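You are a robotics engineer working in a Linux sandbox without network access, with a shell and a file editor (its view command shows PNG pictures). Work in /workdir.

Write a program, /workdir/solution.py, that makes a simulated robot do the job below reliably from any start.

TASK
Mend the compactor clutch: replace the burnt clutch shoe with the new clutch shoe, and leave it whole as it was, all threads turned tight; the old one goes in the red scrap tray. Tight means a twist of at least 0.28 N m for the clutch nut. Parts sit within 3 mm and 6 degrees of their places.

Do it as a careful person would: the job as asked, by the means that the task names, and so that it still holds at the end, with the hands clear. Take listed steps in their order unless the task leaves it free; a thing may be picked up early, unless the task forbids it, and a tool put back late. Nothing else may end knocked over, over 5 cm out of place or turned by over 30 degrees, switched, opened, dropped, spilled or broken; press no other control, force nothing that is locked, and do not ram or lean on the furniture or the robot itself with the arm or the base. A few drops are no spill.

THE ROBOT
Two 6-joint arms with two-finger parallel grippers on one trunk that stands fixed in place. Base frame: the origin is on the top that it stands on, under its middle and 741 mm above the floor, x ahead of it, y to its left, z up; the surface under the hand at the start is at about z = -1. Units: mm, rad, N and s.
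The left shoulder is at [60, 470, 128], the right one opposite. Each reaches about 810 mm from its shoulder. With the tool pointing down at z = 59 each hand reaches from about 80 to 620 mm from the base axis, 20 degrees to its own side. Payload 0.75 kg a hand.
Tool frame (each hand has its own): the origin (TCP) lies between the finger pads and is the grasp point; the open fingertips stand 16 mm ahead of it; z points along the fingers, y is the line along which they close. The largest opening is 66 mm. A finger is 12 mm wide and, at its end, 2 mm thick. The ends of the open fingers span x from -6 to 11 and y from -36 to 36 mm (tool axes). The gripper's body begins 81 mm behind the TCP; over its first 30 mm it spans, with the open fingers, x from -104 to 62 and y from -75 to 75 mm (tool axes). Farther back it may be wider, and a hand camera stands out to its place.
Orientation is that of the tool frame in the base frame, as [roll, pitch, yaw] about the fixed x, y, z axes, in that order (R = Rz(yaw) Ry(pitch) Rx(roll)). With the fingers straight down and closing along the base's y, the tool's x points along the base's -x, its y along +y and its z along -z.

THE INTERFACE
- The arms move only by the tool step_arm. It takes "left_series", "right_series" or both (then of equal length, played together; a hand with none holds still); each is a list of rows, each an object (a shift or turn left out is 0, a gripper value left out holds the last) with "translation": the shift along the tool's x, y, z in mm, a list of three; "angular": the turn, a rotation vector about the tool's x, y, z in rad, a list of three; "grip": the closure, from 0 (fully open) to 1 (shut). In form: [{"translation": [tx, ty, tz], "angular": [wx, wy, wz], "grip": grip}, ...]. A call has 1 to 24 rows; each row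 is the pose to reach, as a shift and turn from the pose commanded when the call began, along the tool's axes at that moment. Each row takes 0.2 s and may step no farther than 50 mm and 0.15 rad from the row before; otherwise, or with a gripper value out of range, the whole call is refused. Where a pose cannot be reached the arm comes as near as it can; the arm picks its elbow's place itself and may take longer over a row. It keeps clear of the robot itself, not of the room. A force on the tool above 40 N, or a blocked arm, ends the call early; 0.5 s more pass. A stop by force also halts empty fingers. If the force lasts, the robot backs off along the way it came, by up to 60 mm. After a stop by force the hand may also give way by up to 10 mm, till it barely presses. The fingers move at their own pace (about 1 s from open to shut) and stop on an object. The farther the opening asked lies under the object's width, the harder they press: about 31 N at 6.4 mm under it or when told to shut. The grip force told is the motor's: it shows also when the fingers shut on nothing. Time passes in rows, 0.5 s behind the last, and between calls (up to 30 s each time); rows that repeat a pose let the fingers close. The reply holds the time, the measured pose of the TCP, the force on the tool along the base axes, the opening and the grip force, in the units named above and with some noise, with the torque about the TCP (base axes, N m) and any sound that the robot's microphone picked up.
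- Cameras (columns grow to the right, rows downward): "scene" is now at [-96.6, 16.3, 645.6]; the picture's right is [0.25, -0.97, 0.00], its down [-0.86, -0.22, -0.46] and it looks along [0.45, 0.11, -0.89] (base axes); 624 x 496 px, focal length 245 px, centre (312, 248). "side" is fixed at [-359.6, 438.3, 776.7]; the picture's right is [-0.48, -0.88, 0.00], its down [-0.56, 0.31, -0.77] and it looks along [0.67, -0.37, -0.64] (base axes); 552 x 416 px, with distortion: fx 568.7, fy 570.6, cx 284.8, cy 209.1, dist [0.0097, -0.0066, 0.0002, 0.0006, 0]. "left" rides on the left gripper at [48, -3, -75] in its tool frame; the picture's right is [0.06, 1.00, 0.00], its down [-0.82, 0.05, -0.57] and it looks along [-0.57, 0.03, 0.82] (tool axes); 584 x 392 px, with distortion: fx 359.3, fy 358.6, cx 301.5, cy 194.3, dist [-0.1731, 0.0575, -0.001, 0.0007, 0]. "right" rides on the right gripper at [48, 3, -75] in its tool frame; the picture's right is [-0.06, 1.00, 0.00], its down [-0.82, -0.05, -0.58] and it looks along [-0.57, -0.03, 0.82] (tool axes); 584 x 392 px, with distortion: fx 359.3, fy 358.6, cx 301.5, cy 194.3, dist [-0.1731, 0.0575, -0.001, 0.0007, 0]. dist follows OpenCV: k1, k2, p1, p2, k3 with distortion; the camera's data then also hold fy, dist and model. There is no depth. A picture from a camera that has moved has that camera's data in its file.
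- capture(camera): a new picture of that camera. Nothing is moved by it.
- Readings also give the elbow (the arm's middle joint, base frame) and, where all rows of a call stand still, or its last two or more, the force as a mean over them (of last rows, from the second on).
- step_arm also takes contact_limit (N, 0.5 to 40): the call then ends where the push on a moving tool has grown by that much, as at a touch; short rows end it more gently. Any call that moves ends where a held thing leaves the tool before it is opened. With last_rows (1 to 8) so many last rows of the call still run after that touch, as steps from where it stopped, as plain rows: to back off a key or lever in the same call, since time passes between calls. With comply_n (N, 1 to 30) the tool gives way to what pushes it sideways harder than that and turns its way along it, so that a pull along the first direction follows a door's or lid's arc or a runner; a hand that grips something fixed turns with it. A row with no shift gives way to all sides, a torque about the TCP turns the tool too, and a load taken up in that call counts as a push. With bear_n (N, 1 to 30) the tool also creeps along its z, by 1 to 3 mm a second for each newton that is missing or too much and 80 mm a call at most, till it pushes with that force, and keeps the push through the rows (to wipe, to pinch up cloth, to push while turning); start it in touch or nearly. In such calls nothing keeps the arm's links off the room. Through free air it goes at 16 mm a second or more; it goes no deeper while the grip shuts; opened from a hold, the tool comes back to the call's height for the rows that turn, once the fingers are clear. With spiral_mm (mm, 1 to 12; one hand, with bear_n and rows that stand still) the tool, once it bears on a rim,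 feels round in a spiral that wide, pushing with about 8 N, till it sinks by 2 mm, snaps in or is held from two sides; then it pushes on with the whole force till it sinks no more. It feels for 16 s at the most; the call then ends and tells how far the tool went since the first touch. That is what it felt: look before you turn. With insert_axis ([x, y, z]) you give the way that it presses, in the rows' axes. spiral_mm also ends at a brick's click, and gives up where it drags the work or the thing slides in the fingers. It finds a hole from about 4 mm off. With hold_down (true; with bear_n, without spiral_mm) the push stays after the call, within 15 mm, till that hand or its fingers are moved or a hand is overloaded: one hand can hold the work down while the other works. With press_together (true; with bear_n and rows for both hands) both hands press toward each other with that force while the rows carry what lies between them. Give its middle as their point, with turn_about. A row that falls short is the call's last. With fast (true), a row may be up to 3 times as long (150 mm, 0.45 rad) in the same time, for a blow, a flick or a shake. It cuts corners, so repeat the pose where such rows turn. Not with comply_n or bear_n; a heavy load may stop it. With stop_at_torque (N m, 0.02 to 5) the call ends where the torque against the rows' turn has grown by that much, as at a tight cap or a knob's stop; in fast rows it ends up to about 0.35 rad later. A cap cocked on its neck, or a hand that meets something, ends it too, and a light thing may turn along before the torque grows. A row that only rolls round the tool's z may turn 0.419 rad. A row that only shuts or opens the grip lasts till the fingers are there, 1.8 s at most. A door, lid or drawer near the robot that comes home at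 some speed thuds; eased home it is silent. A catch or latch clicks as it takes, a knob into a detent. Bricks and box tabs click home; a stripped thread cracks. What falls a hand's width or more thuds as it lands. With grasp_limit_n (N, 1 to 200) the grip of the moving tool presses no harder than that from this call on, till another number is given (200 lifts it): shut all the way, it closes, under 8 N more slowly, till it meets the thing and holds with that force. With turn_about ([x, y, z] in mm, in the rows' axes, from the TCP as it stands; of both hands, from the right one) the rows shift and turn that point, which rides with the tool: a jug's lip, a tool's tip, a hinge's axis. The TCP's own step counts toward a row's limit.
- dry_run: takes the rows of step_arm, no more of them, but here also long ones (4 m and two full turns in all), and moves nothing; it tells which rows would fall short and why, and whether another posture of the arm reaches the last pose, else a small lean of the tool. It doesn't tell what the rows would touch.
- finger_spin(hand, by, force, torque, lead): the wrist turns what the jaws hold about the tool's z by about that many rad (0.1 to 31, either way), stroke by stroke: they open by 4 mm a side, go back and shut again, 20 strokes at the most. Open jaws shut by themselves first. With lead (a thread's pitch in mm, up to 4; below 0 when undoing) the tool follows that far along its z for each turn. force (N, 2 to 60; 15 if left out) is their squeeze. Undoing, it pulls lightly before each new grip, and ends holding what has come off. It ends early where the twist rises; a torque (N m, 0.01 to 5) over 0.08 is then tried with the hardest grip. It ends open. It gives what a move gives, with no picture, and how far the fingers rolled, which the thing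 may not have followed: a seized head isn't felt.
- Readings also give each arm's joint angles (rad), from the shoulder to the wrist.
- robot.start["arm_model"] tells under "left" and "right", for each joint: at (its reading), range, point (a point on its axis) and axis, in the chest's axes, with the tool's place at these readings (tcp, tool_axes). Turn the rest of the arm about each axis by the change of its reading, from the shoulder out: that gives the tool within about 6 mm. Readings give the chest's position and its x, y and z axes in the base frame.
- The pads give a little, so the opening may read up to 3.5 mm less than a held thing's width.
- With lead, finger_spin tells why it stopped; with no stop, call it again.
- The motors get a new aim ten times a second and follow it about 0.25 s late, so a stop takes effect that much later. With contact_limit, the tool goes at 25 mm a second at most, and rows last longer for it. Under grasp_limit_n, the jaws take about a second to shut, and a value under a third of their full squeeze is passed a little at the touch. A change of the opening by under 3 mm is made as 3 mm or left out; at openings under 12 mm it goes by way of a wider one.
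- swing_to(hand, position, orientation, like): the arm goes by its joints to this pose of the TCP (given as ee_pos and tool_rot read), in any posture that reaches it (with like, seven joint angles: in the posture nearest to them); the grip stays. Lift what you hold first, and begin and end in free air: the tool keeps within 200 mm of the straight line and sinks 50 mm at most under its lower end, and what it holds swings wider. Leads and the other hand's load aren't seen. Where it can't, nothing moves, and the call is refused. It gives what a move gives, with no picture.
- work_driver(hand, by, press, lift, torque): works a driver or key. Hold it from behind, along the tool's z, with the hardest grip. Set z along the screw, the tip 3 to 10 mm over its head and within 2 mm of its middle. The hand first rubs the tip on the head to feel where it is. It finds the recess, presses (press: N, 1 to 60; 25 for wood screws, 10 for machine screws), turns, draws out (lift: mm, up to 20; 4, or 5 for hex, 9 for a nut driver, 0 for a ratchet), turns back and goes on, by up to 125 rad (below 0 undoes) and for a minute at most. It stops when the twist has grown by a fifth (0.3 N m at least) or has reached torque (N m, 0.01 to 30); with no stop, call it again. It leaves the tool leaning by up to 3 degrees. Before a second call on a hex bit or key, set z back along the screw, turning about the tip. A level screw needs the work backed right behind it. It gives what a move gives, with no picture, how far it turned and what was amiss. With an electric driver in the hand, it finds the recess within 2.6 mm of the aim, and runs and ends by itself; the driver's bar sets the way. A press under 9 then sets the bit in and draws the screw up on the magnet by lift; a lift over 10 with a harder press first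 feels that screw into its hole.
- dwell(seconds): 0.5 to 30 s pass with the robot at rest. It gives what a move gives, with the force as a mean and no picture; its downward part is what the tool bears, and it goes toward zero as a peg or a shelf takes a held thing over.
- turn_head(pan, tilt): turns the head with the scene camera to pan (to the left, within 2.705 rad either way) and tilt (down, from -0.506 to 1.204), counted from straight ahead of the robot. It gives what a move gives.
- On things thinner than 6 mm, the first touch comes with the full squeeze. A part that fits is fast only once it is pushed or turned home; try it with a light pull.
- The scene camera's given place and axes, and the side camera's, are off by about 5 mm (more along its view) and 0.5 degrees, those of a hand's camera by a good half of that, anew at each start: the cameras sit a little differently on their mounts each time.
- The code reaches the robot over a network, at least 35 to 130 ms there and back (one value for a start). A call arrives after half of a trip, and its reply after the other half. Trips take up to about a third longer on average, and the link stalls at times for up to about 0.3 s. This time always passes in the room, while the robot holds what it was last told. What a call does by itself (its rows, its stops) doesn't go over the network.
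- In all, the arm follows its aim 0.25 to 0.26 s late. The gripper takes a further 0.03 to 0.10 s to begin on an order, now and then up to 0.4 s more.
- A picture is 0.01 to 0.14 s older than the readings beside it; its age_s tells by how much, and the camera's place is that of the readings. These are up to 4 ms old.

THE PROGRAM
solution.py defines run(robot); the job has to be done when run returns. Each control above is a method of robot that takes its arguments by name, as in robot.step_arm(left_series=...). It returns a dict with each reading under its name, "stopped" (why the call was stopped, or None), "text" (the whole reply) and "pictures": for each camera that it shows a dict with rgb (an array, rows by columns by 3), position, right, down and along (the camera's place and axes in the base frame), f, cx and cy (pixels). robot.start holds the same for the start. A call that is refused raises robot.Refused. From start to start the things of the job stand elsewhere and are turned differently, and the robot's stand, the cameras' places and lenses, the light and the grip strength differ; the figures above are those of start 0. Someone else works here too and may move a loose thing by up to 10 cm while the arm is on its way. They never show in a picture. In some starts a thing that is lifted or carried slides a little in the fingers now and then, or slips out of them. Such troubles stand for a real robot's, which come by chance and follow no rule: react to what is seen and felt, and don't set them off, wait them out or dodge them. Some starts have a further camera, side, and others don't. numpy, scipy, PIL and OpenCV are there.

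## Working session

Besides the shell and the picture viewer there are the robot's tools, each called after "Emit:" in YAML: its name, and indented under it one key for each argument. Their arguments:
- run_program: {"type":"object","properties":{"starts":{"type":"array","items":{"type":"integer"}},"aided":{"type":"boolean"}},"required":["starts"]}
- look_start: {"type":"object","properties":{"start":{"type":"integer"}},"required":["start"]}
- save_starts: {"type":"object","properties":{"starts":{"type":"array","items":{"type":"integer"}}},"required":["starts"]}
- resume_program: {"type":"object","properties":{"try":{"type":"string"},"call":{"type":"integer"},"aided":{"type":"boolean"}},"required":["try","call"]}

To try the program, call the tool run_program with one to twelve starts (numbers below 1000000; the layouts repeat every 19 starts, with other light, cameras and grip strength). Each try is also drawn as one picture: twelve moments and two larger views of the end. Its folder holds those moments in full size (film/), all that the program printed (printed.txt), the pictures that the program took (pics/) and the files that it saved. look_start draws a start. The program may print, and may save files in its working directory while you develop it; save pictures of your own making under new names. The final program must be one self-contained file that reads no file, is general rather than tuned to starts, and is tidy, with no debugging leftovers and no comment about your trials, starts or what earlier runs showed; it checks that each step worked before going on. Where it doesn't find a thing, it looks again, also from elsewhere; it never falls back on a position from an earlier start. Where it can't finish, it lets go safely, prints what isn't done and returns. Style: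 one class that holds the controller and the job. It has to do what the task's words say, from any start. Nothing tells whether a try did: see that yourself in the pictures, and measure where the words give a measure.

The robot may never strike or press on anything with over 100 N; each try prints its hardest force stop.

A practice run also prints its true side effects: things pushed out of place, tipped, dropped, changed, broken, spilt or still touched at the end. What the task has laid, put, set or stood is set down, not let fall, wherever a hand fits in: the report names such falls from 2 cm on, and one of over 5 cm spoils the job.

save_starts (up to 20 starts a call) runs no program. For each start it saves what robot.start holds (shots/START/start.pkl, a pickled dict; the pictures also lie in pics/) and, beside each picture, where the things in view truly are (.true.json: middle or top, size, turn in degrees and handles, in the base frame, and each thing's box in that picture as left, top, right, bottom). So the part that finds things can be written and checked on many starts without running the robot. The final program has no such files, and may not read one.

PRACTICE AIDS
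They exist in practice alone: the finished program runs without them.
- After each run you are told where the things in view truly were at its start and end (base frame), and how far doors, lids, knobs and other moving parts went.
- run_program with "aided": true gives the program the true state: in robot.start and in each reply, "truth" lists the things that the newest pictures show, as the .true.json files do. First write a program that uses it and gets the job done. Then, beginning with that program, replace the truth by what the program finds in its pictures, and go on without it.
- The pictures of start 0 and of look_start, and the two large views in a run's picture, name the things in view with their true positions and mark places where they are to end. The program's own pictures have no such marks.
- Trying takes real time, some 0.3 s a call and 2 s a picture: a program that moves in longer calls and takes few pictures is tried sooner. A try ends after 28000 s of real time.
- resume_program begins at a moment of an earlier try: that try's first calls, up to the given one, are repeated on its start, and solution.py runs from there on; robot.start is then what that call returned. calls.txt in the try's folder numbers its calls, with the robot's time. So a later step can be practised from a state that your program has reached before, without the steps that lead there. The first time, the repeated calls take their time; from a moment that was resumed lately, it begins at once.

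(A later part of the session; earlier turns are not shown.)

```bash
cd /workdir && sed -n 520,960p solution.py
```

```text
def stack_model():
    """The whole clutch."""
    edges = [moved_edges(np.eye(4), stand_model()), ring(54.5, 85.9, "far"), ring(54.5, 50, "near"),
             ring(29, 108), ring(19.83, 117.2, "far")]
    return shape(edges, [(0, 0, 54.5, 50, 86), (0, 0, 29, 87, 90), (0, 0, 29, 105, 108), (0, 0, 20, 108, 117),
                         (0, 0, 11, 117, 130)])


def with_underside(model, edges):
    """The model with further edges that show only from below."""
    below = [(points, tangents, np.tile(-UP, (len(points), 1))) for points, tangents, _ in edges]
    return shape([moved_edges(np.eye(4), model)] + below, model.solids)


def shoe_model():
    """A shoe about the middle of its underside; x points away from the shaft."""
    half, axis, chord = np.radians(50), (-SHOE_MIDDLE, 0), 27.35
    corner, end = np.array([chord - SHOE_MIDDLE, chord * np.tan(half), 20]), heading(half) * 50 + [*axis, 20]
    edges = [ring(50, 19.9, "all", axis, half), ring(46.65, 19.8, "all", axis, half), ring(50, 0, "near", axis, half),
             line(corner * [1, -1, 1], corner, 40), line(corner * [1, -1, 0], corner * [1, 1, 0], 30, (-1, 0, 0))]
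    edges += [ring(4, 19.85, centre=hole) for hole in SHOE_HOLES]
    edges += [line(corner * [1, s, 1], end * [1, s, 1], 6) for s in (1, -1)]
    model = shape(edges + posts([corner, end, corner * [1, -1, 1], end * [1, -1, 1]], 20),
                  [(-y * y / 180, y, 11.2 - y * y / 165, 0, 20) for y in range(-32, 33, 4)])
    return with_underside(model, [(points * [1, 1, 0], *rest) for points, *rest in edges if points[0, 2] > 0])


def shoe_seat(number):
    return upright((0, 0, 0), number * 2 * np.pi / 3) @ pose((SHOE_MIDDLE, 0, HUB_TOP))


def hub_model():
    """The bare hub with its three shoes."""
    shoe, seats = shoe_model(), [shoe_seat(number) for number in range(3)]
    return shape([moved_edges(seat, shoe) for seat in seats],
                 sum((moved_solids(seat, shoe.solids) for seat in seats), stand_model().solids))


def new_hold(middle, width, depth, side=0.0, lean=1.0, pad=3.0, play=14, aim=UP, tipping=TIPPING, slack=0.65):
    """A way to hold a part, given in its own frame.

    The fingers close on a width and reach a depth past its middle. side: from where they come,
    as an angle from z towards x. lean: how far they may lean from that. pad: where the part then
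    lies along the tool's x. play: how much wider the fingers open. aim: what is to point up when
    the part is set down. tipping: how far the hand may lean for that. slack: how far the part
    topples by itself.
    """
    count = int(lean / LEAN_STEP)
    return SimpleNamespace(frame=pose(middle, (0, side, 0)), width=width, depth=depth, pad=pad, aim=np.array(aim),
                           tipping=tipping, slack=slack, opening=min(OPEN, width + play),
                           leans=np.arange(-count, count + 1) * LEAN_STEP)


def edge_hold(radius, thickness, depth):
    """The hold by the two faces of a part that stands on its edge."""
    return new_hold((radius, 0, thickness / 2), thickness, depth, np.sign(radius) * np.pi / 2, play=10)


def new_part(name, model, holds, weight, seat=None, **other):
    """A part, with its origin in the middle of its underside. The first of its holds is the usual one.

    entry: the height at which it comes free of the clutch. clearness: the share of its edges that
    has to show in a picture. yaws: the turns at which it looks different. turns: those at which it
    is the same. two_faced: whether its outline is the same when it is turned over.
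    """
    part = SimpleNamespace(
        name=name, model=model, holds=holds, weight=weight, pose=None, seat=seat and pose(UP * seat),
        radius=apart(model.points, np.zeros(2)).max(), height=model.points[:, 2].max(), entry=SHAFT_TOP,
        clearness=0.68, yaws=[0.0], turns=np.arange(12) * np.pi / 6, two_faced=False, is_shoe=False)
    return varied(part, **other)


def new_shoe(name, yellow=(15, np.inf)):
    """A shoe, with the range of its yellowness."""
    holds = [new_hold(UP * 13, 22.8, 0, play=8), edge_hold(5, 20, 4), edge_hold(-5, 20, 4),
             new_hold(UP * 7, 22.8, 0, np.pi, aim=(1, 0, 0), play=8)]
    return new_part(name, shoe_model(), holds, 1.5, entry=PIN_TOP, yaws=np.radians(np.arange(0, 360, 7.5)),
                    turns=[0.0], two_faced=True, is_shoe=True, yellow=yellow)


def stack_parts():
    """The parts that lie over the shoes, from the top down."""
    sides = hexagon(19.1, 0, 1) + posts([heading((k + 0.5) * np.pi / 3) * 10.9 for k in range(6)], 9.6)
    model = shape(sides + hexagon(19.1, 9.6) + [ring(6.24, 9.6)], [(0, 0, 9.6, 0, 9.6)])
    holds = [new_hold(UP * 4.8, 19.1, 6, pad=0.0), edge_hold(5, 9.6, 4)]
    yield new_part("nut", with_underside(model, hexagon(19.1, 0) + [ring(6.24, 0)]), holds, 0.2, 117.2, clearness=0.6,
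                   yaws=np.radians(np.arange(0, 60, 15)), turns=np.arange(6) * np.pi / 3, two_faced=True)

    model = shape([ring(19.9, 8), ring(19.9, 0, "near"), ring(6.5, 8)], [(0, 0, 19.9, 0, 8)])
    holds = [new_hold(UP * 4, 39.8, 7, side, slack=1.5) for side in (0, np.pi)] + [edge_hold(10, 8, 8)]
    yield new_part("washer", with_underside(model, [ring(19.9, 0), ring(10.8, 0)]), holds, 0.4, 109.1)

    model = shape([ring(29, 21.5), ring(16.6, 22), ring(29, 0.6, "near")], [(0, 0, 29, 0.4, 22)])
    holds = [new_hold(UP * 20, 58, 7), edge_hold(21, 22, 10)]
    yield new_part("sheave", with_underside(model, [ring(29, 0.6), ring(16.6, 0)]), holds, 3.0, 86.3, two_faced=True)

    model = shape([ring(54.45, 36.9), ring(54.45, 0, "near"), ring(15, 59.7), ring(10, 59.3), ring(15, 37.6, "near")],
                  [(0, 0, 54.4, 0, 37), (0, 0, 15, 37, 59.5)])
    holds = [new_hold(UP * 50, 30, 9, lean=1.2),
             new_hold((53.2, 0, 12), 4, 12, np.pi, play=10, aim=(0, 1, 0.04), slack=0)]
    yield new_part("drum", with_underside(model, [ring(54.45, 0)]), holds, 6.0, 49)

    model = shape([ring(45.8, 2.2), ring(17, 15.7), ring(9.87, 15.2), ring(17, 2.8, "near")],
                  [(0, 0, 45.8, 0, 2.4), (0, 0, 17, 2, 15.4)])
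    holds = [new_hold(UP * 10.5, 33.6, 5.5), edge_hold(36, 2.4, 8),
             new_hold((26, 0, 1), 37.5, 3.5, np.pi, 0.7, play=2, tipping=1.15, slack=1.4)]
    yield new_part("cover", with_underside(model, [ring(45.8, 0), ring(10.2, 0)]), holds, 2.0, 67)


def middle_of(part, T):
    return apply(T, UP * part.height / 2)


def agree(part, A, B):
    """Whether two poses of the part are known and about the same."""
    if A is None or B is None or np.linalg.norm(middle_of(part, A) - middle_of(part, B)) > 5:
        return False
    return abs(A[:3, 2] @ B[:3, 2]) > 0.96 and abs(A[2, 2] - B[2, 2]) < 1


def turned_over(part, T):
    return T @ pose(UP * part.height, (np.pi, 0, 0))


def resting(part, T):
    """The part's pose with the turn of T, resting on the level 0 with its middle over the origin."""
    return pose(-np.r_[middle_of(part, T)[:2], apply(T, part.model.points)[:, 2].min()]) @ T


def stances(part, tumbled):
    """The ways in which the part may lie: upright, or in any way at all."""
    if not tumbled:
        return [upright((0, 0, 0), yaw) for yaw in part.yaws]
    tilts = np.arange(7 if part.two_faced else 13) * np.pi / 12
    return [resting(part, upright((0, 0, 0), turn) @ pose(turn=(tilt, 0, 0)) @ upright((0, 0, 0), yaw))
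            for tilt in tilts for turn in np.linspace(0, 2 * np.pi, int(24 * np.sin(tilt)) + 1, endpoint=False)
            for yaw in part.yaws[::2]]


def countersunk(view, T):
    """Whether the upper face of a shoe in this pose has the countersinks of its underside."""
    rings = [[ring(radius, 20, centre=hole)[0] for hole in SHOE_HOLES] for radius in (5.1, 6.8)]
    sink, face = sample(view.smooth, project(view, apply(inverse(view.camera) @ T, rings)))[..., :2].mean(-1)
    return np.mean(sink / (face + 1e-3)) < 0.93


def has_colour(view, shoe, T):
    """Whether what shows in this pose is as yellow as the shoe: by how much green exceeds blue."""
    faces = apply(inverse(view.camera) @ T, [SHOE_TOP, SHOE_TOP * [1, 1, 0]])
    return shoe.yellow[0] < np.percentile(sample(view.smooth, project(view, faces)) @ [0, 1, -1], 75) < shoe.yellow[1]


def new_grip(part, hold, tool, up, plain):
    """A grip on a part; the tool's pose and the way up are given in the part's frame.

    clear: the tool's pose when it is just clear of the part. rest: the part's pose when it is set
    down as upright as the hand can. plain: whether it can be fitted so; other grips add reach or
    right it.
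    """
    back = -tool[:3, 2]
    turn = turn_between(back, hold.aim)
    left = excess(np.linalg.norm(turn) - hold.tipping)                  # this much it has to topple by itself
    top = apply(pose(turn=-turn * left / (left + hold.tipping)), hold.aim)
    rest = resting(part, pose(turn=turn_between(top, UP)))
    sunk = excess(-apply(rest @ tool, hand_points(hold.width))[:, 2].min())
    pitch, slope, _ = np.abs(up @ tool[:3, :3])
    cost = 5 * pitch + 4 * slope + 30 * excess(slope - 0.25) + 5 * left + 20 * excess(left - hold.slack) + 0.2 * sunk
    cost += 6 * (1 - hold.aim @ UP)                                     # it will need a further grip
    way = UP if up is UP else back
    length = ((part.model.points - apply(tool, UP * FINGERTIP)) @ way).max() + 6
    return SimpleNamespace(pose=tool, clear=pose(way * length) @ tool, hold=hold, rest=rest, cost=cost, plain=plain)


def way_back(part, place, grip):
    """How the open hand draws back from a place. From under a part that is to topple it goes along the table."""
    way = (place @ (grip.clear - grip.pose))[:3, 3]
    return heading(np.arctan2(way[1], way[0])) * (part.radius + 15) if tilt_of(place) > ASKEW else way


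def grips_on(part, T, seated=False):
    """The grips on a part that lies in the pose T. A seated shoe is taken with the hand tilted off the shaft."""
    tilts = [0.0] if not part.is_shoe else [0.12] if seated else [0.0, 0.12, -0.12]
    up, steepest = (T[2, :3], 0.8) if tilt_of(T) > ASKEW else (UP, 0.5)
    floor = (part.model.points @ up).min() + TIP_ROOM
    ways = [(part.holds[0], tilt) for tilt in tilts] + [(hold, 0.0) for hold in part.holds[1:]]
    for (hold, tilt), turn in product(ways, part.turns):
        frame = upright((0, 0, 0), turn) @ hold.frame @ pose(turn=(0, tilt, 0))
        sides = (1, -1) if part.is_shoe or hold.frame[0, 3] else (1,)
        for side, lean in product(sides, [0] if seated else hold.leans):
            tool = frame @ downward((0, 0, 0), side * np.pi / 2) @ pose(turn=(0, lean, 0))
            tool = tool @ pose((-hold.pad, 0, hold.depth - FINGERTIP))
            if -up @ tool[:3, 2] > np.cos(steepest):
                tips = apply(tool, [(x, y * hold.width, FINGERTIP) for x in FINGER[:2, 0] for y in (0.5, -0.5)])
                tool = pose(up * excess(floor - (tips @ up).min())) @ tool
                yield new_grip(part, hold, tool, up, hold is part.holds[0] and tilt == tilts[0] and lean == 0)


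class Trouble(Exception):
    """A step did not work."""


class Blocked(Trouble):
    """The hand met something."""


class Lost(Trouble):
    """A step did not work, and trying it again would not help."""


class ClutchJob:
    """The controller of the two arms, and the job."""

    def __init__(self, robot):
        self.robot = robot
        self.reading = robot.start
        self.arms = [self.new_arm(name) for name in ("left", "right")]
        self.arm = None                             # the one that is at work
        self.stack = list(stack_parts())
        self.nut = self.stack[0]
        self.fresh, self.burnt = new_shoe("new shoe"), new_shoe("burnt shoe", yellow=(-np.inf, 26))
        self.sound = [new_shoe("sound shoe") for _ in range(2)]
        self.parts = self.stack + self.sound + [self.fresh, self.burnt]
        self.stand = stand_model()
        self.clutch = self.clutch_guess = self.tray = self.first_overview = None
        self.threaded = True                        # whether the nut is on its thread
        self.sightings = []
        self.eyes = []                              # where the last few looks were taken from
        self.scene_shift = np.zeros(3)              # from the scene camera's frame to that of the arms
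        self.ground = np.zeros(PLAN.shape[:2])      # heights of all that is no part of the job

    def new_arm(self, name):
        """An arm's model, with all its joints turned back to zero, and its state."""
        start = self.robot.start
        model = start["arm_model"][name]
        joints = [0, 1, 3, 4, 5, 6]
        chest = np.array(start["chest position"])
        axes = np.array(model["axis"])[joints]
        tool = pose(np.array(model["tcp"]) + chest)
        tool[:3, :3] = Rotation.from_matrix(np.array(model["tool_axes"]).T).as_matrix()
        arm = SimpleNamespace(
            name=name, points=np.array(model["point"])[joints] + chest, home=tool,
            axes=axes / np.linalg.norm(axes, axis=1, keepdims=True), joints=joints,
            zero=np.array(model["at"])[joints], limits=np.array(model["range"])[joints],
            offset=np.zeros(6), lag=np.c_[np.zeros(6), FRICTION],
            lag_doubt=np.array([np.diag([6e-3, f / 5]) ** 2 for f in FRICTION]), mount_fit=None,
            holding=None, held=None, grip=None, shut=False, calibrated=False)
        arm.limits = arm.limits - arm.zero[:, None]
        arm.shoulder = arm.points[1]
        self.read_arm(arm)
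        arm.aim = forward(arm, arm.q)[0]
        arm.mount = arm.read_mount = inverse(arm.aim) @ camera_pose(start["pictures"][name])
        return arm

    # ------------------------------------------------------------ readings

    def call(self, control, **arguments):
        """Use a control that moves or waits, and take in its readings."""
        try:
            self.reading = getattr(self.robot, control)(**arguments)
        except self.robot.Refused as refusal:
            raise Trouble(f"{control} was refused: {refusal}")
        for arm in self.arms:
            self.read_arm(arm)
        return self.reading

    def read_arm(self, arm):
        T = pose(self.reading[f"{arm.name}_ee_pos"])
        T[:3, :3] = Rotation.from_euler("xyz", self.reading[f"{arm.name}_tool_rot"]).as_matrix()
        q = np.array(self.reading[f"{arm.name}_joint angles"])[arm.joints] - arm.zero
        exact = backward(arm, T, q)
        arm.q = exact if exact is not None and np.abs(exact - q).max() < 4 * TICK else q
        arm.roll = -(arm.axes[5] @ arm.home[:3, 2]) * (arm.q[5] + arm.zero[5])   # anticlockwise from above
        arm.gap = self.reading[f"{arm.name}_finger_gap"]
        arm.twist = self.reading[f"{arm.name}_torque"][2]
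        arm.force = np.array(self.reading[f"{arm.name}_contact_force"])

    def tool(self, arm):
        """Where the tool truly is."""
        return forward(arm, arm.q + arm.offset)[0]

    def bearing(self, arm, place):
        """The direction from the arm's shoulder to a place."""
        return np.arctan2(place[1] - arm.shoulder[1], place[0] - arm.shoulder[0])

    def tool_yaw(self, arm, T):
        """The tool's yaw, counted so that the wrist need not pass its stop."""
        bearing = self.bearing(arm, apply(T, WRIST))
        return bearing + wrap(yaw_of(T) + np.pi - bearing)

    # ------------------------------------------------------------ motion

    def joints_for(self, arm, goal, near):
        """The joint readings at which the tool is truly at the goal, or None if out of reach."""
        q = backward(arm, goal, near + arm.offset)
        if q is None:
            return None
        q -= arm.offset
        allowed = np.clip(q, arm.limits[:, 0] + 0.04, arm.limits[:, 1] - 0.04)
        return allowed if np.abs(allowed - q).max() < 0.1 and q[2] + arm.zero[2] > 0.33 else None

    def way(self, arm, start, goal, step):
        """Poses along the straight line to the goal."""
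        ends = [(T[:3, 3], self.tool_yaw(arm, T)) for T in (start, goal)]
        leans = [turn_of(T @ inverse(downward(*end))) for T, end in zip((start, goal), ends)]
        shift, turn, lean = ends[1][0] - ends[0][0], ends[1][1] - ends[0][1], leans[1] - leans[0]
        angle = abs(turn) + np.linalg.norm(lean)
        count = int(np.ceil(max(np.linalg.norm(shift) / step, angle / min(0.1, step / 100), 1e-6)))
        return [pose(ends[0][0] + shift * s, leans[0] + lean * s) @ downward((0, 0, 0), ends[0][1] + turn * s)
                for s in np.arange(1, count + 1) / count]

    def follow(self, arm, poses, free=True):
        """Lead the tool through true poses. Each joint is aimed ahead by the lag that its friction causes."""
        q, side, aims = arm.q, np.zeros(6), []
        for goal in poses:
            joints = self.joints_for(arm, goal, q)
            if joints is None and goal is poses[-1]:
                raise Trouble(f"the {arm.name} arm cannot reach {np.round(goal[:3, 3])}")
            if joints is None:
                continue
            before, q = q, joints
            if len(poses) == 1:
                side = np.sign(q - before) * (np.abs(q - before) > 0.55 * TICK)
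            else:
                side = np.clip(side + (q - before) / (0.7 * TICK), -1, 1)
            aims.append(q - arm.lag[:, 0] + arm.lag[:, 1] * side)
        start = arm.q
        for first in range(0, len(aims), 22):
            self.send(arm, [forward(arm, aim)[0] for aim in aims[first:first + 22]])
        if np.linalg.norm(arm.force + UP * self.weight(arm)) < (9 if free else 5.5):
            self.learn_lag(arm, start, side, aims[-1], np.abs(q - before))

    def send(self, arm, aims):
        """Command poses as they are, one a row."""
        rows, last = [], arm.aim
        for aim in aims:
            step = twist_of(inverse(last) @ aim)
            count = int(max(np.linalg.norm(step[:3]) / 48, np.linalg.norm(step[3:]) / 0.14)) + 1
            rows += [between(last, aim, (k + 1) / count) for k in range(count)]
            last = aim
        for first in range(0, len(rows), 23):
            batch = rows[first:first + 23]
            twists = [twist_of(inverse(arm.aim) @ T) for T in batch + batch[-1:]]
            series = [{"translation": t[:3].tolist(), "angular": t[3:].tolist()} for t in twists]
            self.step(arm, series, batch[-1])

    def step(self, arm, series, aim, **options):
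        """Play rows that end at the given aim, and check that they ran and that the load is still held."""
        arm.aim = aim
        reply = self.call("step_arm", **{f"{arm.name}_series": series}, **options)
        stopped = reply["stopped"] or ("it fell short" if "short by" in reply["text"] else None)
        if stopped:
            arm.aim = forward(arm, arm.q)[0]
        part = arm.holding
        if part:
            part.pose = self.tool(arm) @ arm.held
            if arm.gap < arm.grip.hold.width / 2 - 2 or "left the tool" in (stopped or ""):
                self.set_load(arm, None)
                raise Trouble(f"the {part.name} slipped from the fingers")
        if stopped and "torque grew" not in stopped:
            raise Trouble(f"the {arm.name} arm stopped: {stopped}")

    def learn_lag(self, arm, start, side, aim, pace):
        """Update each joint's sag and friction from where it came to rest (a Kalman filter)."""
        moved = arm.q - start
        side = np.where(np.abs(side) > 0.99, side, np.sign(moved) * (np.abs(moved) > 1.5 * TICK))
        arm.lag_doubt[:, 0, 0] += (4e-3 * np.abs(moved).max()) ** 2 + (0.35 * JITTER) ** 2
        arm.lag_doubt[:, 1, 1] += 1e-4 ** 2
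        for j in np.flatnonzero(side):
            row = np.array([1.0, -side[j]])
            doubt = arm.lag_doubt[j]
            gain = doubt @ row / (row @ doubt @ row + JITTER[j] ** 2 + (0.08 * pace[j]) ** 2)
            arm.lag[j] += gain * (arm.q[j] - aim[j] - row @ arm.lag[j])
            arm.lag_doubt[j] = doubt - np.outer(gain, row @ doubt)
        arm.lag[:, 1] = np.clip(arm.lag[:, 1], 0.4 * FRICTION, 2.5 * FRICTION)

    def glide(self, arm, poses):
        """Follow poses through free air, easing in at the end."""
        before = ([self.tool(arm)] + poses)[-2]
        self.follow(arm, poses[:-1] + [between(before, poses[-1], share) for share in (0.65, 0.9, 1.0)])

    def move(self, arm, goal, step=8.0, wary=False):
        """Go straight to a true pose. A wary hand feels its way there step by step."""
        if wary:
            for T in self.way(arm, self.tool(arm), goal, 4):
                self.nudge(arm, T)
        else:
            self.glide(arm, self.way(arm, self.tool(arm), goal, step))

    def miss(self, arm, goal):
        """How far the tool is off the goal; its height and its turn count less."""
        T = self.tool(arm)
        return np.linalg.norm(np.r_[(goal[:3, 3] - T[:3, 3]) * [1, 1, 0.5], 40 * turn_of(goal @ inverse(T))])

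    def nudge(self, arm, goal):
        """Take a short step, unless the hand already presses on something."""
        if np.linalg.norm(arm.force + UP * self.weight(arm)) > 16:
            raise Blocked(f"something is in the way of the {arm.name} hand")
        self.follow(arm, [goal])

    def settle(self, arm, goal, enough=0.55):
        for _ in range(7):
            if self.miss(arm, goal) < enough:
                return
            self.nudge(arm, goal)
            enough *= 1.07

    def lean(self, arm, goal, step=2.5):
        """Aim at a true pose with no allowance for friction, so that the arm pulls towards it like a spring."""
        q = self.joints_for(arm, goal, arm.q)
        if q is None:
            raise Trouble(f"the {arm.name} arm cannot reach {np.round(goal[:3, 3])}")
        aim = forward(arm, q - arm.lag[:, 0])[0]
        count = int(np.linalg.norm(aim[:3, 3] - arm.aim[:3, 3]) / step) + 1
        self.send(arm, [between(arm.aim, aim, (k + 1) / count) for k in range(count)])

    def roll(self, arm, angle, rise=0.0, step=0.4, **options):
        """Turn the wrist alone, clockwise as seen from above."""
        count = int(abs(angle) / step) + 1
        shares = [(k + 1) / count for k in range(count)] + [1.0]
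        series = [{"translation": [0, 0, -rise * s], "angular": [0, 0, angle * s]} for s in shares]
        self.step(arm, series, arm.aim @ pose((0, 0, -rise), (0, 0, angle)), **options)

    def set_fingers(self, arm, opening):
        row, arm.shut = {"grip": float(np.clip(1 - opening / OPEN, 0, 1))}, opening == 0
        self.step(arm, [row] * 3, arm.aim)

    def weight(self, arm):
        return arm.holding.weight if arm.holding else 0.0

    def set_load(self, arm, part):
        """Note what the hand holds, and allow for the sag under its weight."""
        sag = GIVE * forward(arm, arm.q)[1][2] * ((part.weight if part else 0) - self.weight(arm))
        arm.lag[:, 0] -= sag
        arm.lag_doubt[:, 0, 0] += (0.3 * sag) ** 2
        arm.holding, arm.held = part, inverse(self.tool(arm)) @ part.pose if part else None

    # ------------------------------------------------------------ keeping clear

    @property
    def table(self):
```

```bash
cd /workdir && sed -n 960,1400p solution.py
```

```text
    def table(self):
        return 0.0 if self.clutch is None else self.clutch[2, 3]

    @property
    def ready_arms(self):
        return [arm for arm in self.arms if arm.calibrated]

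    def solids(self, without=None, trunk=True):
        """The robot's trunk, the stand and the parts as upright cylinders."""
        solids = list(TRUNK) if trunk else []
        if self.clutch is not None:
            solids += moved_solids(self.clutch, self.stand.solids)
        for part in self.parts:
            if part is not without and part.pose is not None:
                solids += moved_solids(part.pose, part.model.solids)
        return np.array(solids, float)

    def surface(self, places, solids, margin=0.0):
        """The level of the topmost known thing at or within a margin of each place."""
        heights = np.zeros(places.shape[:-1])
        if self.clutch is not None:
            heights[within(self.clutch, PLATE_HALF + margin, places)] = PLATE_TOP
        if self.tray is not None:
            heights[within(self.tray, TRAY_HALF + margin, places)] = TRAY_RIM
            heights[within(self.tray, TRAY_HALF - 3 - margin, places)] = TRAY_FLOOR
        offsets = places[..., None, :2] - solids[:, :2]
        covered = (offsets ** 2).sum(-1) < (solids[:, 2] + margin) ** 2
        return np.maximum(heights + self.table, np.where(covered, solids[:, 4], -np.inf).max(-1, initial=-np.inf))

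    def headroom(self, points, solids, floor, margin=11):
        """How far the points are above all things; the bare table counts as being floor high."""
        cells = np.clip(np.round((points[:, :2] - PLAN[0, 0]) / CELL), 0, np.array(PLAN.shape[1::-1]) - 1).astype(int)
        heights = np.maximum(self.surface(points, solids, margin) - self.table, self.ground[cells[:, 1], cells[:, 0]])
        return (points[:, 2] - self.table - np.where(heights > max(floor, TRAY_FLOOR + 1), heights, floor)).min()

    def strain(self, arm, T):
        """How awkward a tool pose is for the arm; infinite if it is out of reach."""
        wrist = apply(T, WRIST)
        stretch, bearing = np.linalg.norm(wrist - arm.shoulder), self.bearing(arm, wrist)
        if not 200 < stretch < 598 or apart(wrist, arm.shoulder) < 140:
            return np.inf
        droop = np.arccos(stretch / (2 * LIMB)) - np.arcsin((wrist - arm.shoulder)[2] / stretch)
        forearm = (heading(bearing) * np.cos(droop) - UP * np.sin(droop)) @ T[:3, :3]
        bend, turn = np.arccos(forearm[2]), wrap(yaw_of(T) + np.pi - bearing)
        roll = abs(turn + wrap(np.arctan2(-forearm[1], -forearm[0]) - turn))
        if max(roll, abs(turn)) > ROLL or not 0.4 < bend < 2.24 or T[:3, 2] @ heading(bearing) > 0.55:
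            return np.inf
        past_mast = excess(-np.sign(arm.shoulder[1]) * T[1, 3]) * excess(200 - T[0, 3])
        return excess(stretch - 565) / 10 + excess(260 - stretch) / 30 + 0.3 * roll + past_mast / 3000

    def reaching_up(self, arm, T, height):
        """A tool pose raised by a height. Where the arm would be too short for that, the tool leans outward."""
        high = raised(T, height)
        before, after = (np.linalg.norm(apply(A, WRIST) - arm.shoulder) for A in (T, high))
        lean = 1.1 * excess(after - max(before, 588)) / np.linalg.norm(WRIST)
        place = high[:3, 3]
        return pose(place, np.cross(heading(self.bearing(arm, place)), UP) * lean) @ pose(-place) @ high

    def travel(self, arm, goal, wary=False):
        """Go to a true pose on the lowest way that is clear of everything."""
        self.use(arm)
        points, solids = hand_points(arm.gap), self.solids(arm.holding)
        if arm.holding:
            edges = arm.holding.model.points[::3]
            points = np.vstack([points, apply(arm.held, np.vstack([edges, edges * [1, 1, 0], np.zeros(3)]))])
        way = [self.tool(arm)] + self.way(arm, self.tool(arm), goal, 22)
        way = skirting(skirting(way, arm.shoulder, 220), MAST, 170)
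        needed = [T[2, 3] + (18 if arm.holding else 13) - self.headroom(apply(T, points), solids, 20) for T in way]
        levels = np.maximum(maximum_filter(needed, 3), [T[2, 3] for T in way])
        levels = np.minimum(np.maximum.accumulate(levels), np.maximum.accumulate(levels[::-1])[::-1])
        over = [self.reaching_up(arm, T, min(level - T[2, 3], 200)) for T, level in zip(way, levels)]
        if levels[0] > way[0][2, 3] + 3:
            straight = downward(over[0][:3, 3], self.tool_yaw(arm, over[0]))
            self.move(arm, min(over[0], straight, key=lambda T: self.joints_for(arm, T, arm.q) is None))
        self.glide(arm, over[1:])
        if levels[-1] > goal[2, 3] + 1:
            self.move(arm, goal, wary=wary)

    def use(self, arm):
        """Make this arm, or none, the one at work; an idle arm waits aside."""
        if self.arm and self.arm is not arm:
            self.withdraw(self.arm)
        self.arm = arm

    def withdraw(self, arm):
        self.travel(arm, downward((300, 0.95 * arm.shoulder[1], 300), 0))
        self.arm = None

    # ------------------------------------------------------------ looking

    def capture(self, camera):
        return view_of(self.robot.capture(camera=camera)["pictures"][camera])

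    def overview(self):
        view = self.capture("scene")
        view.camera[:3, 3] += self.scene_shift
        return view

    def look(self, arm):
        """A new picture of the arm's camera, with the camera's true pose."""
        view = self.capture(arm.name)
        q = backward(arm, view.camera @ inverse(arm.read_mount), arm.q)
        view.q = q if q is not None and np.abs(q - arm.q).max() < 0.02 else arm.q
        if arm.mount_fit is None:
            self.find_mount(arm, view)
        view.camera = forward(arm, view.q + arm.offset)[0] @ arm.mount
        mask_fingers(view, arm.mount, arm.gap)
        return view

    def look_at(self, place, distances, turns=(0, 0.7, -0.7, 1.4, -1.4, 2.1, -2.1), arms=None):
        """Take a picture of a place from the best free pose that wasn't used of late, or give None."""
        options, solids = [], self.solids()
        screens = solids[apart(solids, place) > solids[:, 2] + 1]
        for arm, turn, lean, distance in product(arms or self.ready_arms, turns, (0, 0.3, 0.55), distances):
            T = downward(place, self.bearing(arm, place) + turn) @ pose(turn=(0, -lean, 0))
            T = T @ pose(-apply(arm.mount, UP * distance))
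            if T[0, 3] > -60 and self.headroom(apply(T, hand_points(OPEN)), solids, 0) > 10:
                eye = (T @ arm.mount)[:3, 3]
                cost = 4 * lean + 6 * distance / distances[0] + 5 * hidden(place + grid(20, 20), eye, screens).mean()
                cost += 3 * (arm is not self.arm) + 4 * any(apart(eye, old) < 0.3 * distance for old in self.eyes)
                options.append((self.strain(arm, T) + cost, arm, T))
        cost, arm, T = min(options, key=lambda option: option[0], default=(np.inf, None, None))
        if cost == np.inf:
            return None
        self.eyes = self.eyes[-2:] + [(T @ arm.mount)[:3, 3]]
        try:
            self.travel(arm, T)
        except Trouble:
            return None
        if arm.gap < OPEN - 4:
            self.set_fingers(arm, OPEN)
        return self.look(arm)

    def best_fit(self, view, model, guesses, spread, reaches=(7, 5, 3, 2), pivot=(0, 0, 0)):
        """The best of the fits from several guesses (poses in the camera's frame); the first is the likeliest."""
        fits = [fit_edges(view, model, guess, spread, reaches, pivot) for guess in guesses]
        return max(fits, key=lambda fit: fit.count * fit.support * (LIKELIER if fit is fits[0] else 1))

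    # ------------------------------------------------------------ calibration

    def find_mount(self, arm, view):
        """Measure how the camera sits on the hand from the outlines of the fingers."""
        fingers = finger_edges(arm.gap)
        guesses = scan_edges(view, fingers, inverse(arm.read_mount), grid(9, 0.75, np.arange(-8, 8.1, 2)))
        fit = self.best_fit(view, fingers, guesses, [3] * 3 + [0.007] * 3, (9, 6, 4, 3, 2))
        if fit.support > 0.7:
            arm.mount_fit, arm.mount = fit, inverse(fit.seen)

    def sight_clutch(self, arm, view, radius):
        """Find the whole clutch in a picture, within a radius of where it is thought to be."""
        model, shifts = stack_model(), grid(radius, max(1.0, radius / 24), np.arange(-3, 4) * radius / 12)
        guesses = scan_edges(view, model, inverse(view.camera) @ self.clutch, shifts)
        if not self.sightings:
            guesses = [guesses[0] @ upright((0, 0, 0), yaw) for yaw in np.radians(np.arange(0, 180, 6))]
        spread = [4] * 3 + [0.06 if radius > 20 else 0.02] * 3
        fit = self.best_fit(view, model, guesses, spread, (9, 7, 5, 3, 2, 2), UP * 80)
        if fit.support < 0.65 or fit.count < 100 or arm.mount_fit is None:
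            return False
        if not self.sightings:
            self.clutch_guess = upright(self.clutch[:3, 3], yaw_of(view.camera @ fit.seen))
        doubt = fit.doubt + np.diag([0.3] * 3 + [0.0015] * 3) ** 2
        self.sightings.append(SimpleNamespace(arm=arm, q=view.q, seen=fit.seen,
                                              weight=np.linalg.inv(np.linalg.cholesky(doubt))))
        return True

    def fit_arms(self):
        """Fit the joints' offsets, the cameras' mounts and the clutch's place to all sightings of it."""
        arms = [arm for arm in self.arms if any(s.arm is arm for s in self.sightings)]
        pivot = pose(UP * 80)
        mount_floor = np.diag([0.1] * 3 + [0.001] * 3) ** 2
        mount_roots = [np.linalg.cholesky(arm.mount_fit.doubt + mount_floor) for arm in arms]

        def unpack(x):
            clutch = self.clutch_guess @ upright(x[:3] * [10, 10, 8], 0.1 * x[3])
            blocks = x[4:].reshape(-1, 2, 6)
            mounts = [root @ block[1] for root, block in zip(mount_roots, blocks)]
            return clutch, {arm.name: (block[0] * JOINT_DOUBT, inverse(arm.mount_fit.seen @ pose(m[:3], m[3:])))
                            for arm, block, m in zip(arms, blocks, mounts)}

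        def misses(x):
            clutch, state = unpack(x)
            terms = [x]
            for s in self.sightings:
                offset, mount = state[s.arm.name]
                found = forward(s.arm, s.q + offset)[0] @ mount @ s.seen
                terms.append(s.weight @ twist_of(inverse(clutch @ pivot) @ found @ pivot))
            return np.concatenate(terms)

        result = least_squares(misses, np.zeros(4 + 12 * len(arms)), loss="soft_l1", f_scale=2.5, max_nfev=15)
        clutch, state = unpack(result.x)
        self.place_clutch(clutch)
        for arm in arms:
            arm.offset, arm.mount = state[arm.name]

    def place_clutch(self, T):
        self.clutch = T
        for part in self.stack:
            part.pose = T @ part.seat

    def calibrate(self, arm):
        """Look at the whole clutch from several sides, and learn the arm's errors from that."""
        count = 0
        for turn, distance in ((0, 290), (0, 210), (-0.6, 200), (-1.3, 200), (1.3, 200), (0.6, 200)):
            view = self.look_at(apply(self.clutch, UP * 85), [distance if count else 290], [turn], [arm])
            if view and self.sight_clutch(arm, view, (55, 14, 10, 6)[min(count, 3)]):
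                self.fit_arms()
                count += 1
        arm.calibrated = count > 0

    # ------------------------------------------------------------ finding things

    def survey(self):
        """Get the arms out of the way, find the clutch, calibrate on it and map the table."""
        for arm in self.arms:
            self.withdraw(arm)
        for pan in (0.0, 0.4, -0.4):
            self.call("turn_head", pan=pan, tilt=1.1)
            view = self.overview()
            kinds = kinds_at(view, 93)
            score = (share_around(kinds.red, 19, 31) * share_around(kinds.dark, 36, 50)
                     * share_around(~kinds.red, 40, 70) ** 3 * share_around(kinds.bare, 100, 130))
            for cell in peaks(score, 15, 0.02, 2):
                self.place_clutch(upright((*PLAN[cell], 0)))
                near, far = sorted(self.arms, key=lambda arm: apart(arm.shoulder, PLAN[cell]))
                self.calibrate(near)
                if near.calibrated:
                    self.calibrate(far)
                    self.scene_shift = self.clutch[:3, 3] - [*PLAN[cell], 0]
                    view.camera[:3, 3] += self.scene_shift
                    return self.map_table(view)
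                self.withdraw(near)
        raise Trouble("the clutch was not found")

    def map_table(self, view):
        """Find the tray and the new shoe, and note how high all else may be."""
        self.find_tray(view)
        guesses = self.spot_new_shoe(view)
        self.fresh.pose = upright(guesses[0]) if guesses else None
        patches = cv2.connectedComponents(cv2.medianBlur(np.uint8(kinds_at(view, self.table).bare), 5))[1]
        other = patches != np.bincount(patches[patches > 0]).argmax()
        heights = relief(self.unexplained(view, other, 24), view.camera[:3, 3] - UP * self.table)
        self.ground = np.maximum(maximum_filter(heights, 5), maximum_filter(heights, 15) - 70)
        for guess in guesses:                       # these places are always to count as changed
            pixel = project(view, apply(inverse(view.camera), guess))
            cv2.circle(view.smooth, pixel.astype(int).tolist(), 16, (0, 0, 0), -1)
        self.first_overview = view

    def unexplained(self, view, mask, margin, without=None):
        """The cells of a mask that show nothing of the job's things, within a margin."""
        cells, rest = np.c_[PLAN[mask], np.full(mask.sum(), self.table)], mask.copy()
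        solids = self.solids(without, trunk=False)
        known = self.surface(cells, solids, margin + 4) > self.table
        rest[mask] = ~(known | hidden(cells, view.camera[:3, 3], solids + [0, 0, margin - 4, 0, 0]))
        return rest

    def strays(self, part, change):
        """Places where the table has changed and no other part is."""
        changed, shown = colours_at(change, PLAN, self.table)
        changed = self.unexplained(change, shown & (changed > 0.5) & (self.ground < 100), 8, part)
        cells = peaks(share_around(changed, 0, part.radius + 4), int(9 + part.radius / CELL), 0.15, 8)
        places, eye = [np.r_[PLAN[cell], self.table] for cell in cells], change.camera[:3, 3]
        return [place + (eye - place) * part.height / 2 / (eye - place)[2] for place in places]

    def spot_new_shoe(self, view):
        """Places where something small and yellow lies on the bare table."""
        kinds = kinds_at(view, self.table + 15)
        score = share_around(kinds.yellow, 0, 30) * share_around(kinds.bare, 48, 64) ** 2
        return [np.r_[PLAN[cell], self.table] for cell in peaks(score, 15, 0.015, 3)]

    def find_tray(self, view):
        """Lay the tray's outline over as much red and as little bare table as can be."""
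        kinds = kinds_at(view, self.table + 0.65 * TRAY_RIM)
        evidence = np.float32(kinds.red) - kinds.bare
        span = np.arange(-26, 27) * CELL
        around = np.dstack(np.meshgrid(span, span))
        yaws = np.radians(np.arange(0, 180, 5))
        kernels = [np.float32(within(upright((0, 0, 0), yaw), TRAY_HALF + 6, around)) for yaw in yaws]
        scores = np.array([cv2.filter2D(evidence, -1, kernel / kernel.sum()) for kernel in kernels])
        turn, *cell = np.unravel_index(scores.argmax(), scores.shape)
        if scores.max() > 0.35:
            self.tray = upright((*PLAN[tuple(cell)], self.table), yaws[turn])
        return scores.max() > 0.35

    def find_burnt_shoe(self):
        """Measure the seats of the three shoes, and tell the burnt one by its dark top."""
        model = hub_model()
        for turn in (0, 1.2, -1.2, 0.6, -0.6):
            view = self.look_at(apply(self.clutch, UP * 70), [215], [turn])
            if view is None:
                continue
            seen = inverse(view.camera) @ self.clutch
            guesses = [seen @ upright((0, 0, 0), yaw) for yaw in np.radians(np.arange(0, 120, 5))]
            fit = self.best_fit(view, model, guesses, [0.7] * 3 + [0.004, 0.004, 0.05])
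            hub = upright((0, 0, 0), yaw_of(inverse(seen) @ fit.seen))
            seats = [hub @ shoe_seat(number) for number in range(3)]
            lights = []
            for seat in seats:
                points = apply(self.clutch @ seat, SHOE_TOP)
                colours, shown = colours_at(view, points, points[0, 2])
                shown &= ~hidden(points, view.camera[:3, 3], self.solids() + [0, 0, 2, 0, 0])
                lights.append(np.median(colours[shown, :2]) if shown.sum() > 3 else np.nan)
            order = np.argsort(lights)
            if fit.support > 0.6 and lights[order[0]] < 0.75 * lights[order[1]]:
                for shoe, number in zip([self.burnt] + self.sound, order):
                    shoe.seat, shoe.pose = seats[number], self.clutch @ seats[number]
                self.fresh.seat = self.burnt.seat
                return
        raise Trouble("the burnt shoe could not be told from the others")

    def measure(self, view, part, guesses, spread):
        """Fit the part to a picture, beginning at guesses of its pose. From a grade of 1 on it is seen."""
        screens = self.solids(part)
        model = varied(part.model, screens=screens[apart(screens, guesses[0][:3, 3]) < 150])
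        guesses = [inverse(view.camera) @ T for T in guesses]
        wide = part.radius > 25 and (guesses[0][2, 3] < 125 or min(spread[3:]) > 0.1)
        reaches = (13, 9, 6, 4, 3, 2) if wide else (7, 5, 3, 2)
        fit = self.best_fit(view, model, guesses, spread, reaches, UP * 0.75 * part.height)
        fit.pose = view.camera @ fit.seen
        fit.grade = fit.support / part.clearness if fit.count >= 30 else 0.0
        return fit

    def refit(self, view, part, radius, tilts, rigour=0.85, levels=(0,)):
        """Measure a part that is close to where it is thought to be. Tells whether it is there."""
        shifts = grid(radius, 0.7, levels) @ part.pose[:3, :3]
        found = scan_edges(view, part.model, inverse(view.camera) @ part.pose, shifts)
        guesses = [part.pose] + [view.camera @ T for T in found]
        if len(part.yaws) > 1:
            guesses += [T @ upright((0, 0, 0), turn) for T in guesses[:2] for turn in (part.yaws[1], -part.yaws[1])]
        fit = self.measure(view, part, guesses, [2, 2, 1.5, *tilts, 0.1])
        if fit.grade >= rigour:
            part.pose = fit.pose
        return fit.grade >= rigour

    def spot(self, view, part, centre, radius, tumbled):
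        """The likeliest poses of the part, on the table or on something, about a centre."""
        pixel = np.linalg.norm(view.camera[:3, 3] - centre) / view.focus[0]
        blur = max(EDGE_BLUR, 0.05 * tumbled * part.radius / pixel)
        field = edge_field(view, blur)
        places, solids = grid(radius, 1.5 * blur * pixel) + centre, self.solids(part)
        solids = solids[apart(solids, centre) < radius + 60]
        levels = [np.c_[places[:, :2], self.surface(places, things)] for things in (solids, solids[:0])]
        places, poses = np.unique(np.vstack(levels), axis=0), stances(part, tumbled)
        scores = np.array([edge_scores(view, field, part.model, inverse(view.camera) @ pose(centre) @ T,
                                       (places - centre) @ T[:3, :3]) for T in poses])
        best = {(scores[:, k].argmax(), k) for k in best_places(places, scores.max(0), 7, 3)}
        best |= {(number, scores[number].argmax()) for number in np.argsort(-scores.max(1))[:20 * tumbled]}
        return [pose(places[k]) @ poses[number] for number, k in best if scores[number, k] > 0.15]

    def search(self, view, part, centre, radius, change=None):
        """The fits of a part about a centre, the best first. Seated is likelier than upright, and that than tumbled.

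        A part that has gone astray is sought in every stance, and preferably where the overview has changed.
        """
        flat = self.spot(view, part, centre, radius, False)
        if part.pose is not None and self.where(part) in (TABLE, TRAY) and apart(part.pose[:3, 3], centre) < radius:
            flat.append(upright(part.pose[:3, 3], yaw_of(part.pose)))
        trials = [(T, [3, 3, 1.5, 0.015, 0.015, 0.1], LIKELIER) for T in flat]
        if change:
            trials += [(T, [8, 8, 8, 0.2, 0.2, 0.2], 1) for T in self.spot(view, part, centre, radius, True)]
        fits = [varied(self.measure(view, part, [T], spread), odds=odds) for T, spread, odds in trials]
        for fit in fits if change else []:
            points = apply(fit.pose, part.model.points)
            changed = sample(change.smooth, project(change, apply(inverse(change.camera), points)))
            if np.mean(changed + hidden(points, change.camera[:3, 3], self.solids(part, trunk=False))) < 0.3:
                fit.grade *= 0.75
        if part.seat is not None and apart((self.clutch @ part.seat)[:3, 3], centre) < radius:
            guesses = [self.clutch @ part.seat @ upright(UP * height, yaw)
                       for height in np.arange(0, part.entry - part.seat[2, 3] + 2, 3)
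                       for yaw in ([0] if part.is_shoe else part.yaws)]
            fits.append(varied(self.measure(view, part, guesses, [0.8, 0.8, 2, 0.02, 0.02, 0.1]), odds=LIKELIER ** 2))
        return sorted((fit for fit in fits if self.credible(view, part, fit)),
                      key=lambda fit: (fit.grade < 1, -fit.count * fit.grade * fit.odds))

    def credible(self, view, part, fit):
        """Whether a fit is to no lookalike, rests on something, and shows enough of the part and not just its edge."""
        middle, points = middle_of(part, fit.pose), apply(fit.pose, part.model.points)
        shoes = [shoe for shoe in self.parts if shoe.is_shoe and shoe is not part and shoe.pose is not None]
        twins = [middle_of(shoe, shoe.pose) for shoe in shoes if part.is_shoe]
        twins += list(apply(self.clutch, BOLTS)) if part is self.nut else []
        if any(np.linalg.norm(twin - middle) < 15 for twin in twins):
            return False
        if part.is_shoe and not has_colour(view, part, fit.pose):
            return False
        doubt = 0.025 * fit.seen[2, 3]
        if points[:, 2].min() < self.table - 1.5 * doubt or self.headroom(points, self.solids(part), 1) > doubt:
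            return False
        ray = middle - view.camera[:3, 3]
        return (abs(fit.pose[:3, 2] @ ray) > 0.2 * np.linalg.norm(ray)
                and fit.count > 0.35 * len(outline(view, part.model, fit.seen)[0]))

    def sight(self, part, place, change=None):
        """Look at a place from close by. Gives the part's pose if it is clearly seen there, or else None."""
        view = self.look_at(place, (135 + 1.3 * part.radius) * np.array([1, 1.25, 1.5]))
        fits = self.search(view, part, place, 45, change) if view else []
        if not fits or fits[0].grade < 1:
            return None
        found = fits[0].pose
        if part.two_faced:                          # on its edge it has likely turned the lesser way
            likely = np.diag(UP) if part.pose is None or abs(found[2, 2]) > 0.5 else part.pose[:3, :3] * [1, 1, 2]
            found = max(found, turned_over(part, found), key=lambda T: (T[:3, :3] * likely).sum())
        if part is self.fresh and found[2, 2] > 0.5 and countersunk(view, found):
            return turned_over(part, found)
        return found

    def haunts(self, part, last):
        """Places where a stray part may be, in rounds of widening reach, each with what has changed in the overview."""
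        def nearest(places):
            return sorted(places, key=lambda place: apart(place, last))

        def visits(place):
            return sum(apart(place, old) < 20 for old in visited)

        visited = []
        about = self.clutch[:3, 3] + [UP * 90, *(75 * heading(angle) + UP * 30 for angle in np.arange(7) * 0.9)]
        afar = np.r_[last[:2], self.table + part.height] + grid(320, 140)
        for places, regions in (([last], []), ([], []), (about, []), ([], afar), ([], [])):
            self.use(None)
            change = difference(self.overview(), self.first_overview)
            strays = sorted(nearest(self.strays(part, change)), key=visits)[:4]
            visited += strays
            for place in nearest([*places, *strays]):
                yield place, change
            for centre in nearest(regions):
                view = self.look_at(centre, [290])
                for fit in self.search(view, part, centre, 110, change)[:2] if view else []:
                    if fit.grade > 0.8:
                        yield middle_of(part, fit.pose), change

    def find(self, part):
        """The part's pose: see that it is where it is thought to be, or else look for it till two sightings agree."""
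        last = self.clutch[:3, 3] if part.pose is None else middle_of(part, part.pose)
        last = np.r_[last[:2], min(last[2], self.surface(last[None], self.solids(part))[0] + part.height / 2)]
        found, known = self.sight(part, last), [part.pose]
        if agree(part, found, part.pose):
            return found
        for place, change in self.haunts(part, last):
            looks, allowed = 0, 2
            while looks < min(allowed, 5):
                found, looks = self.sight(part, place, change), looks + 1
                if any(agree(part, found, T) for T in known):
                    return found
```

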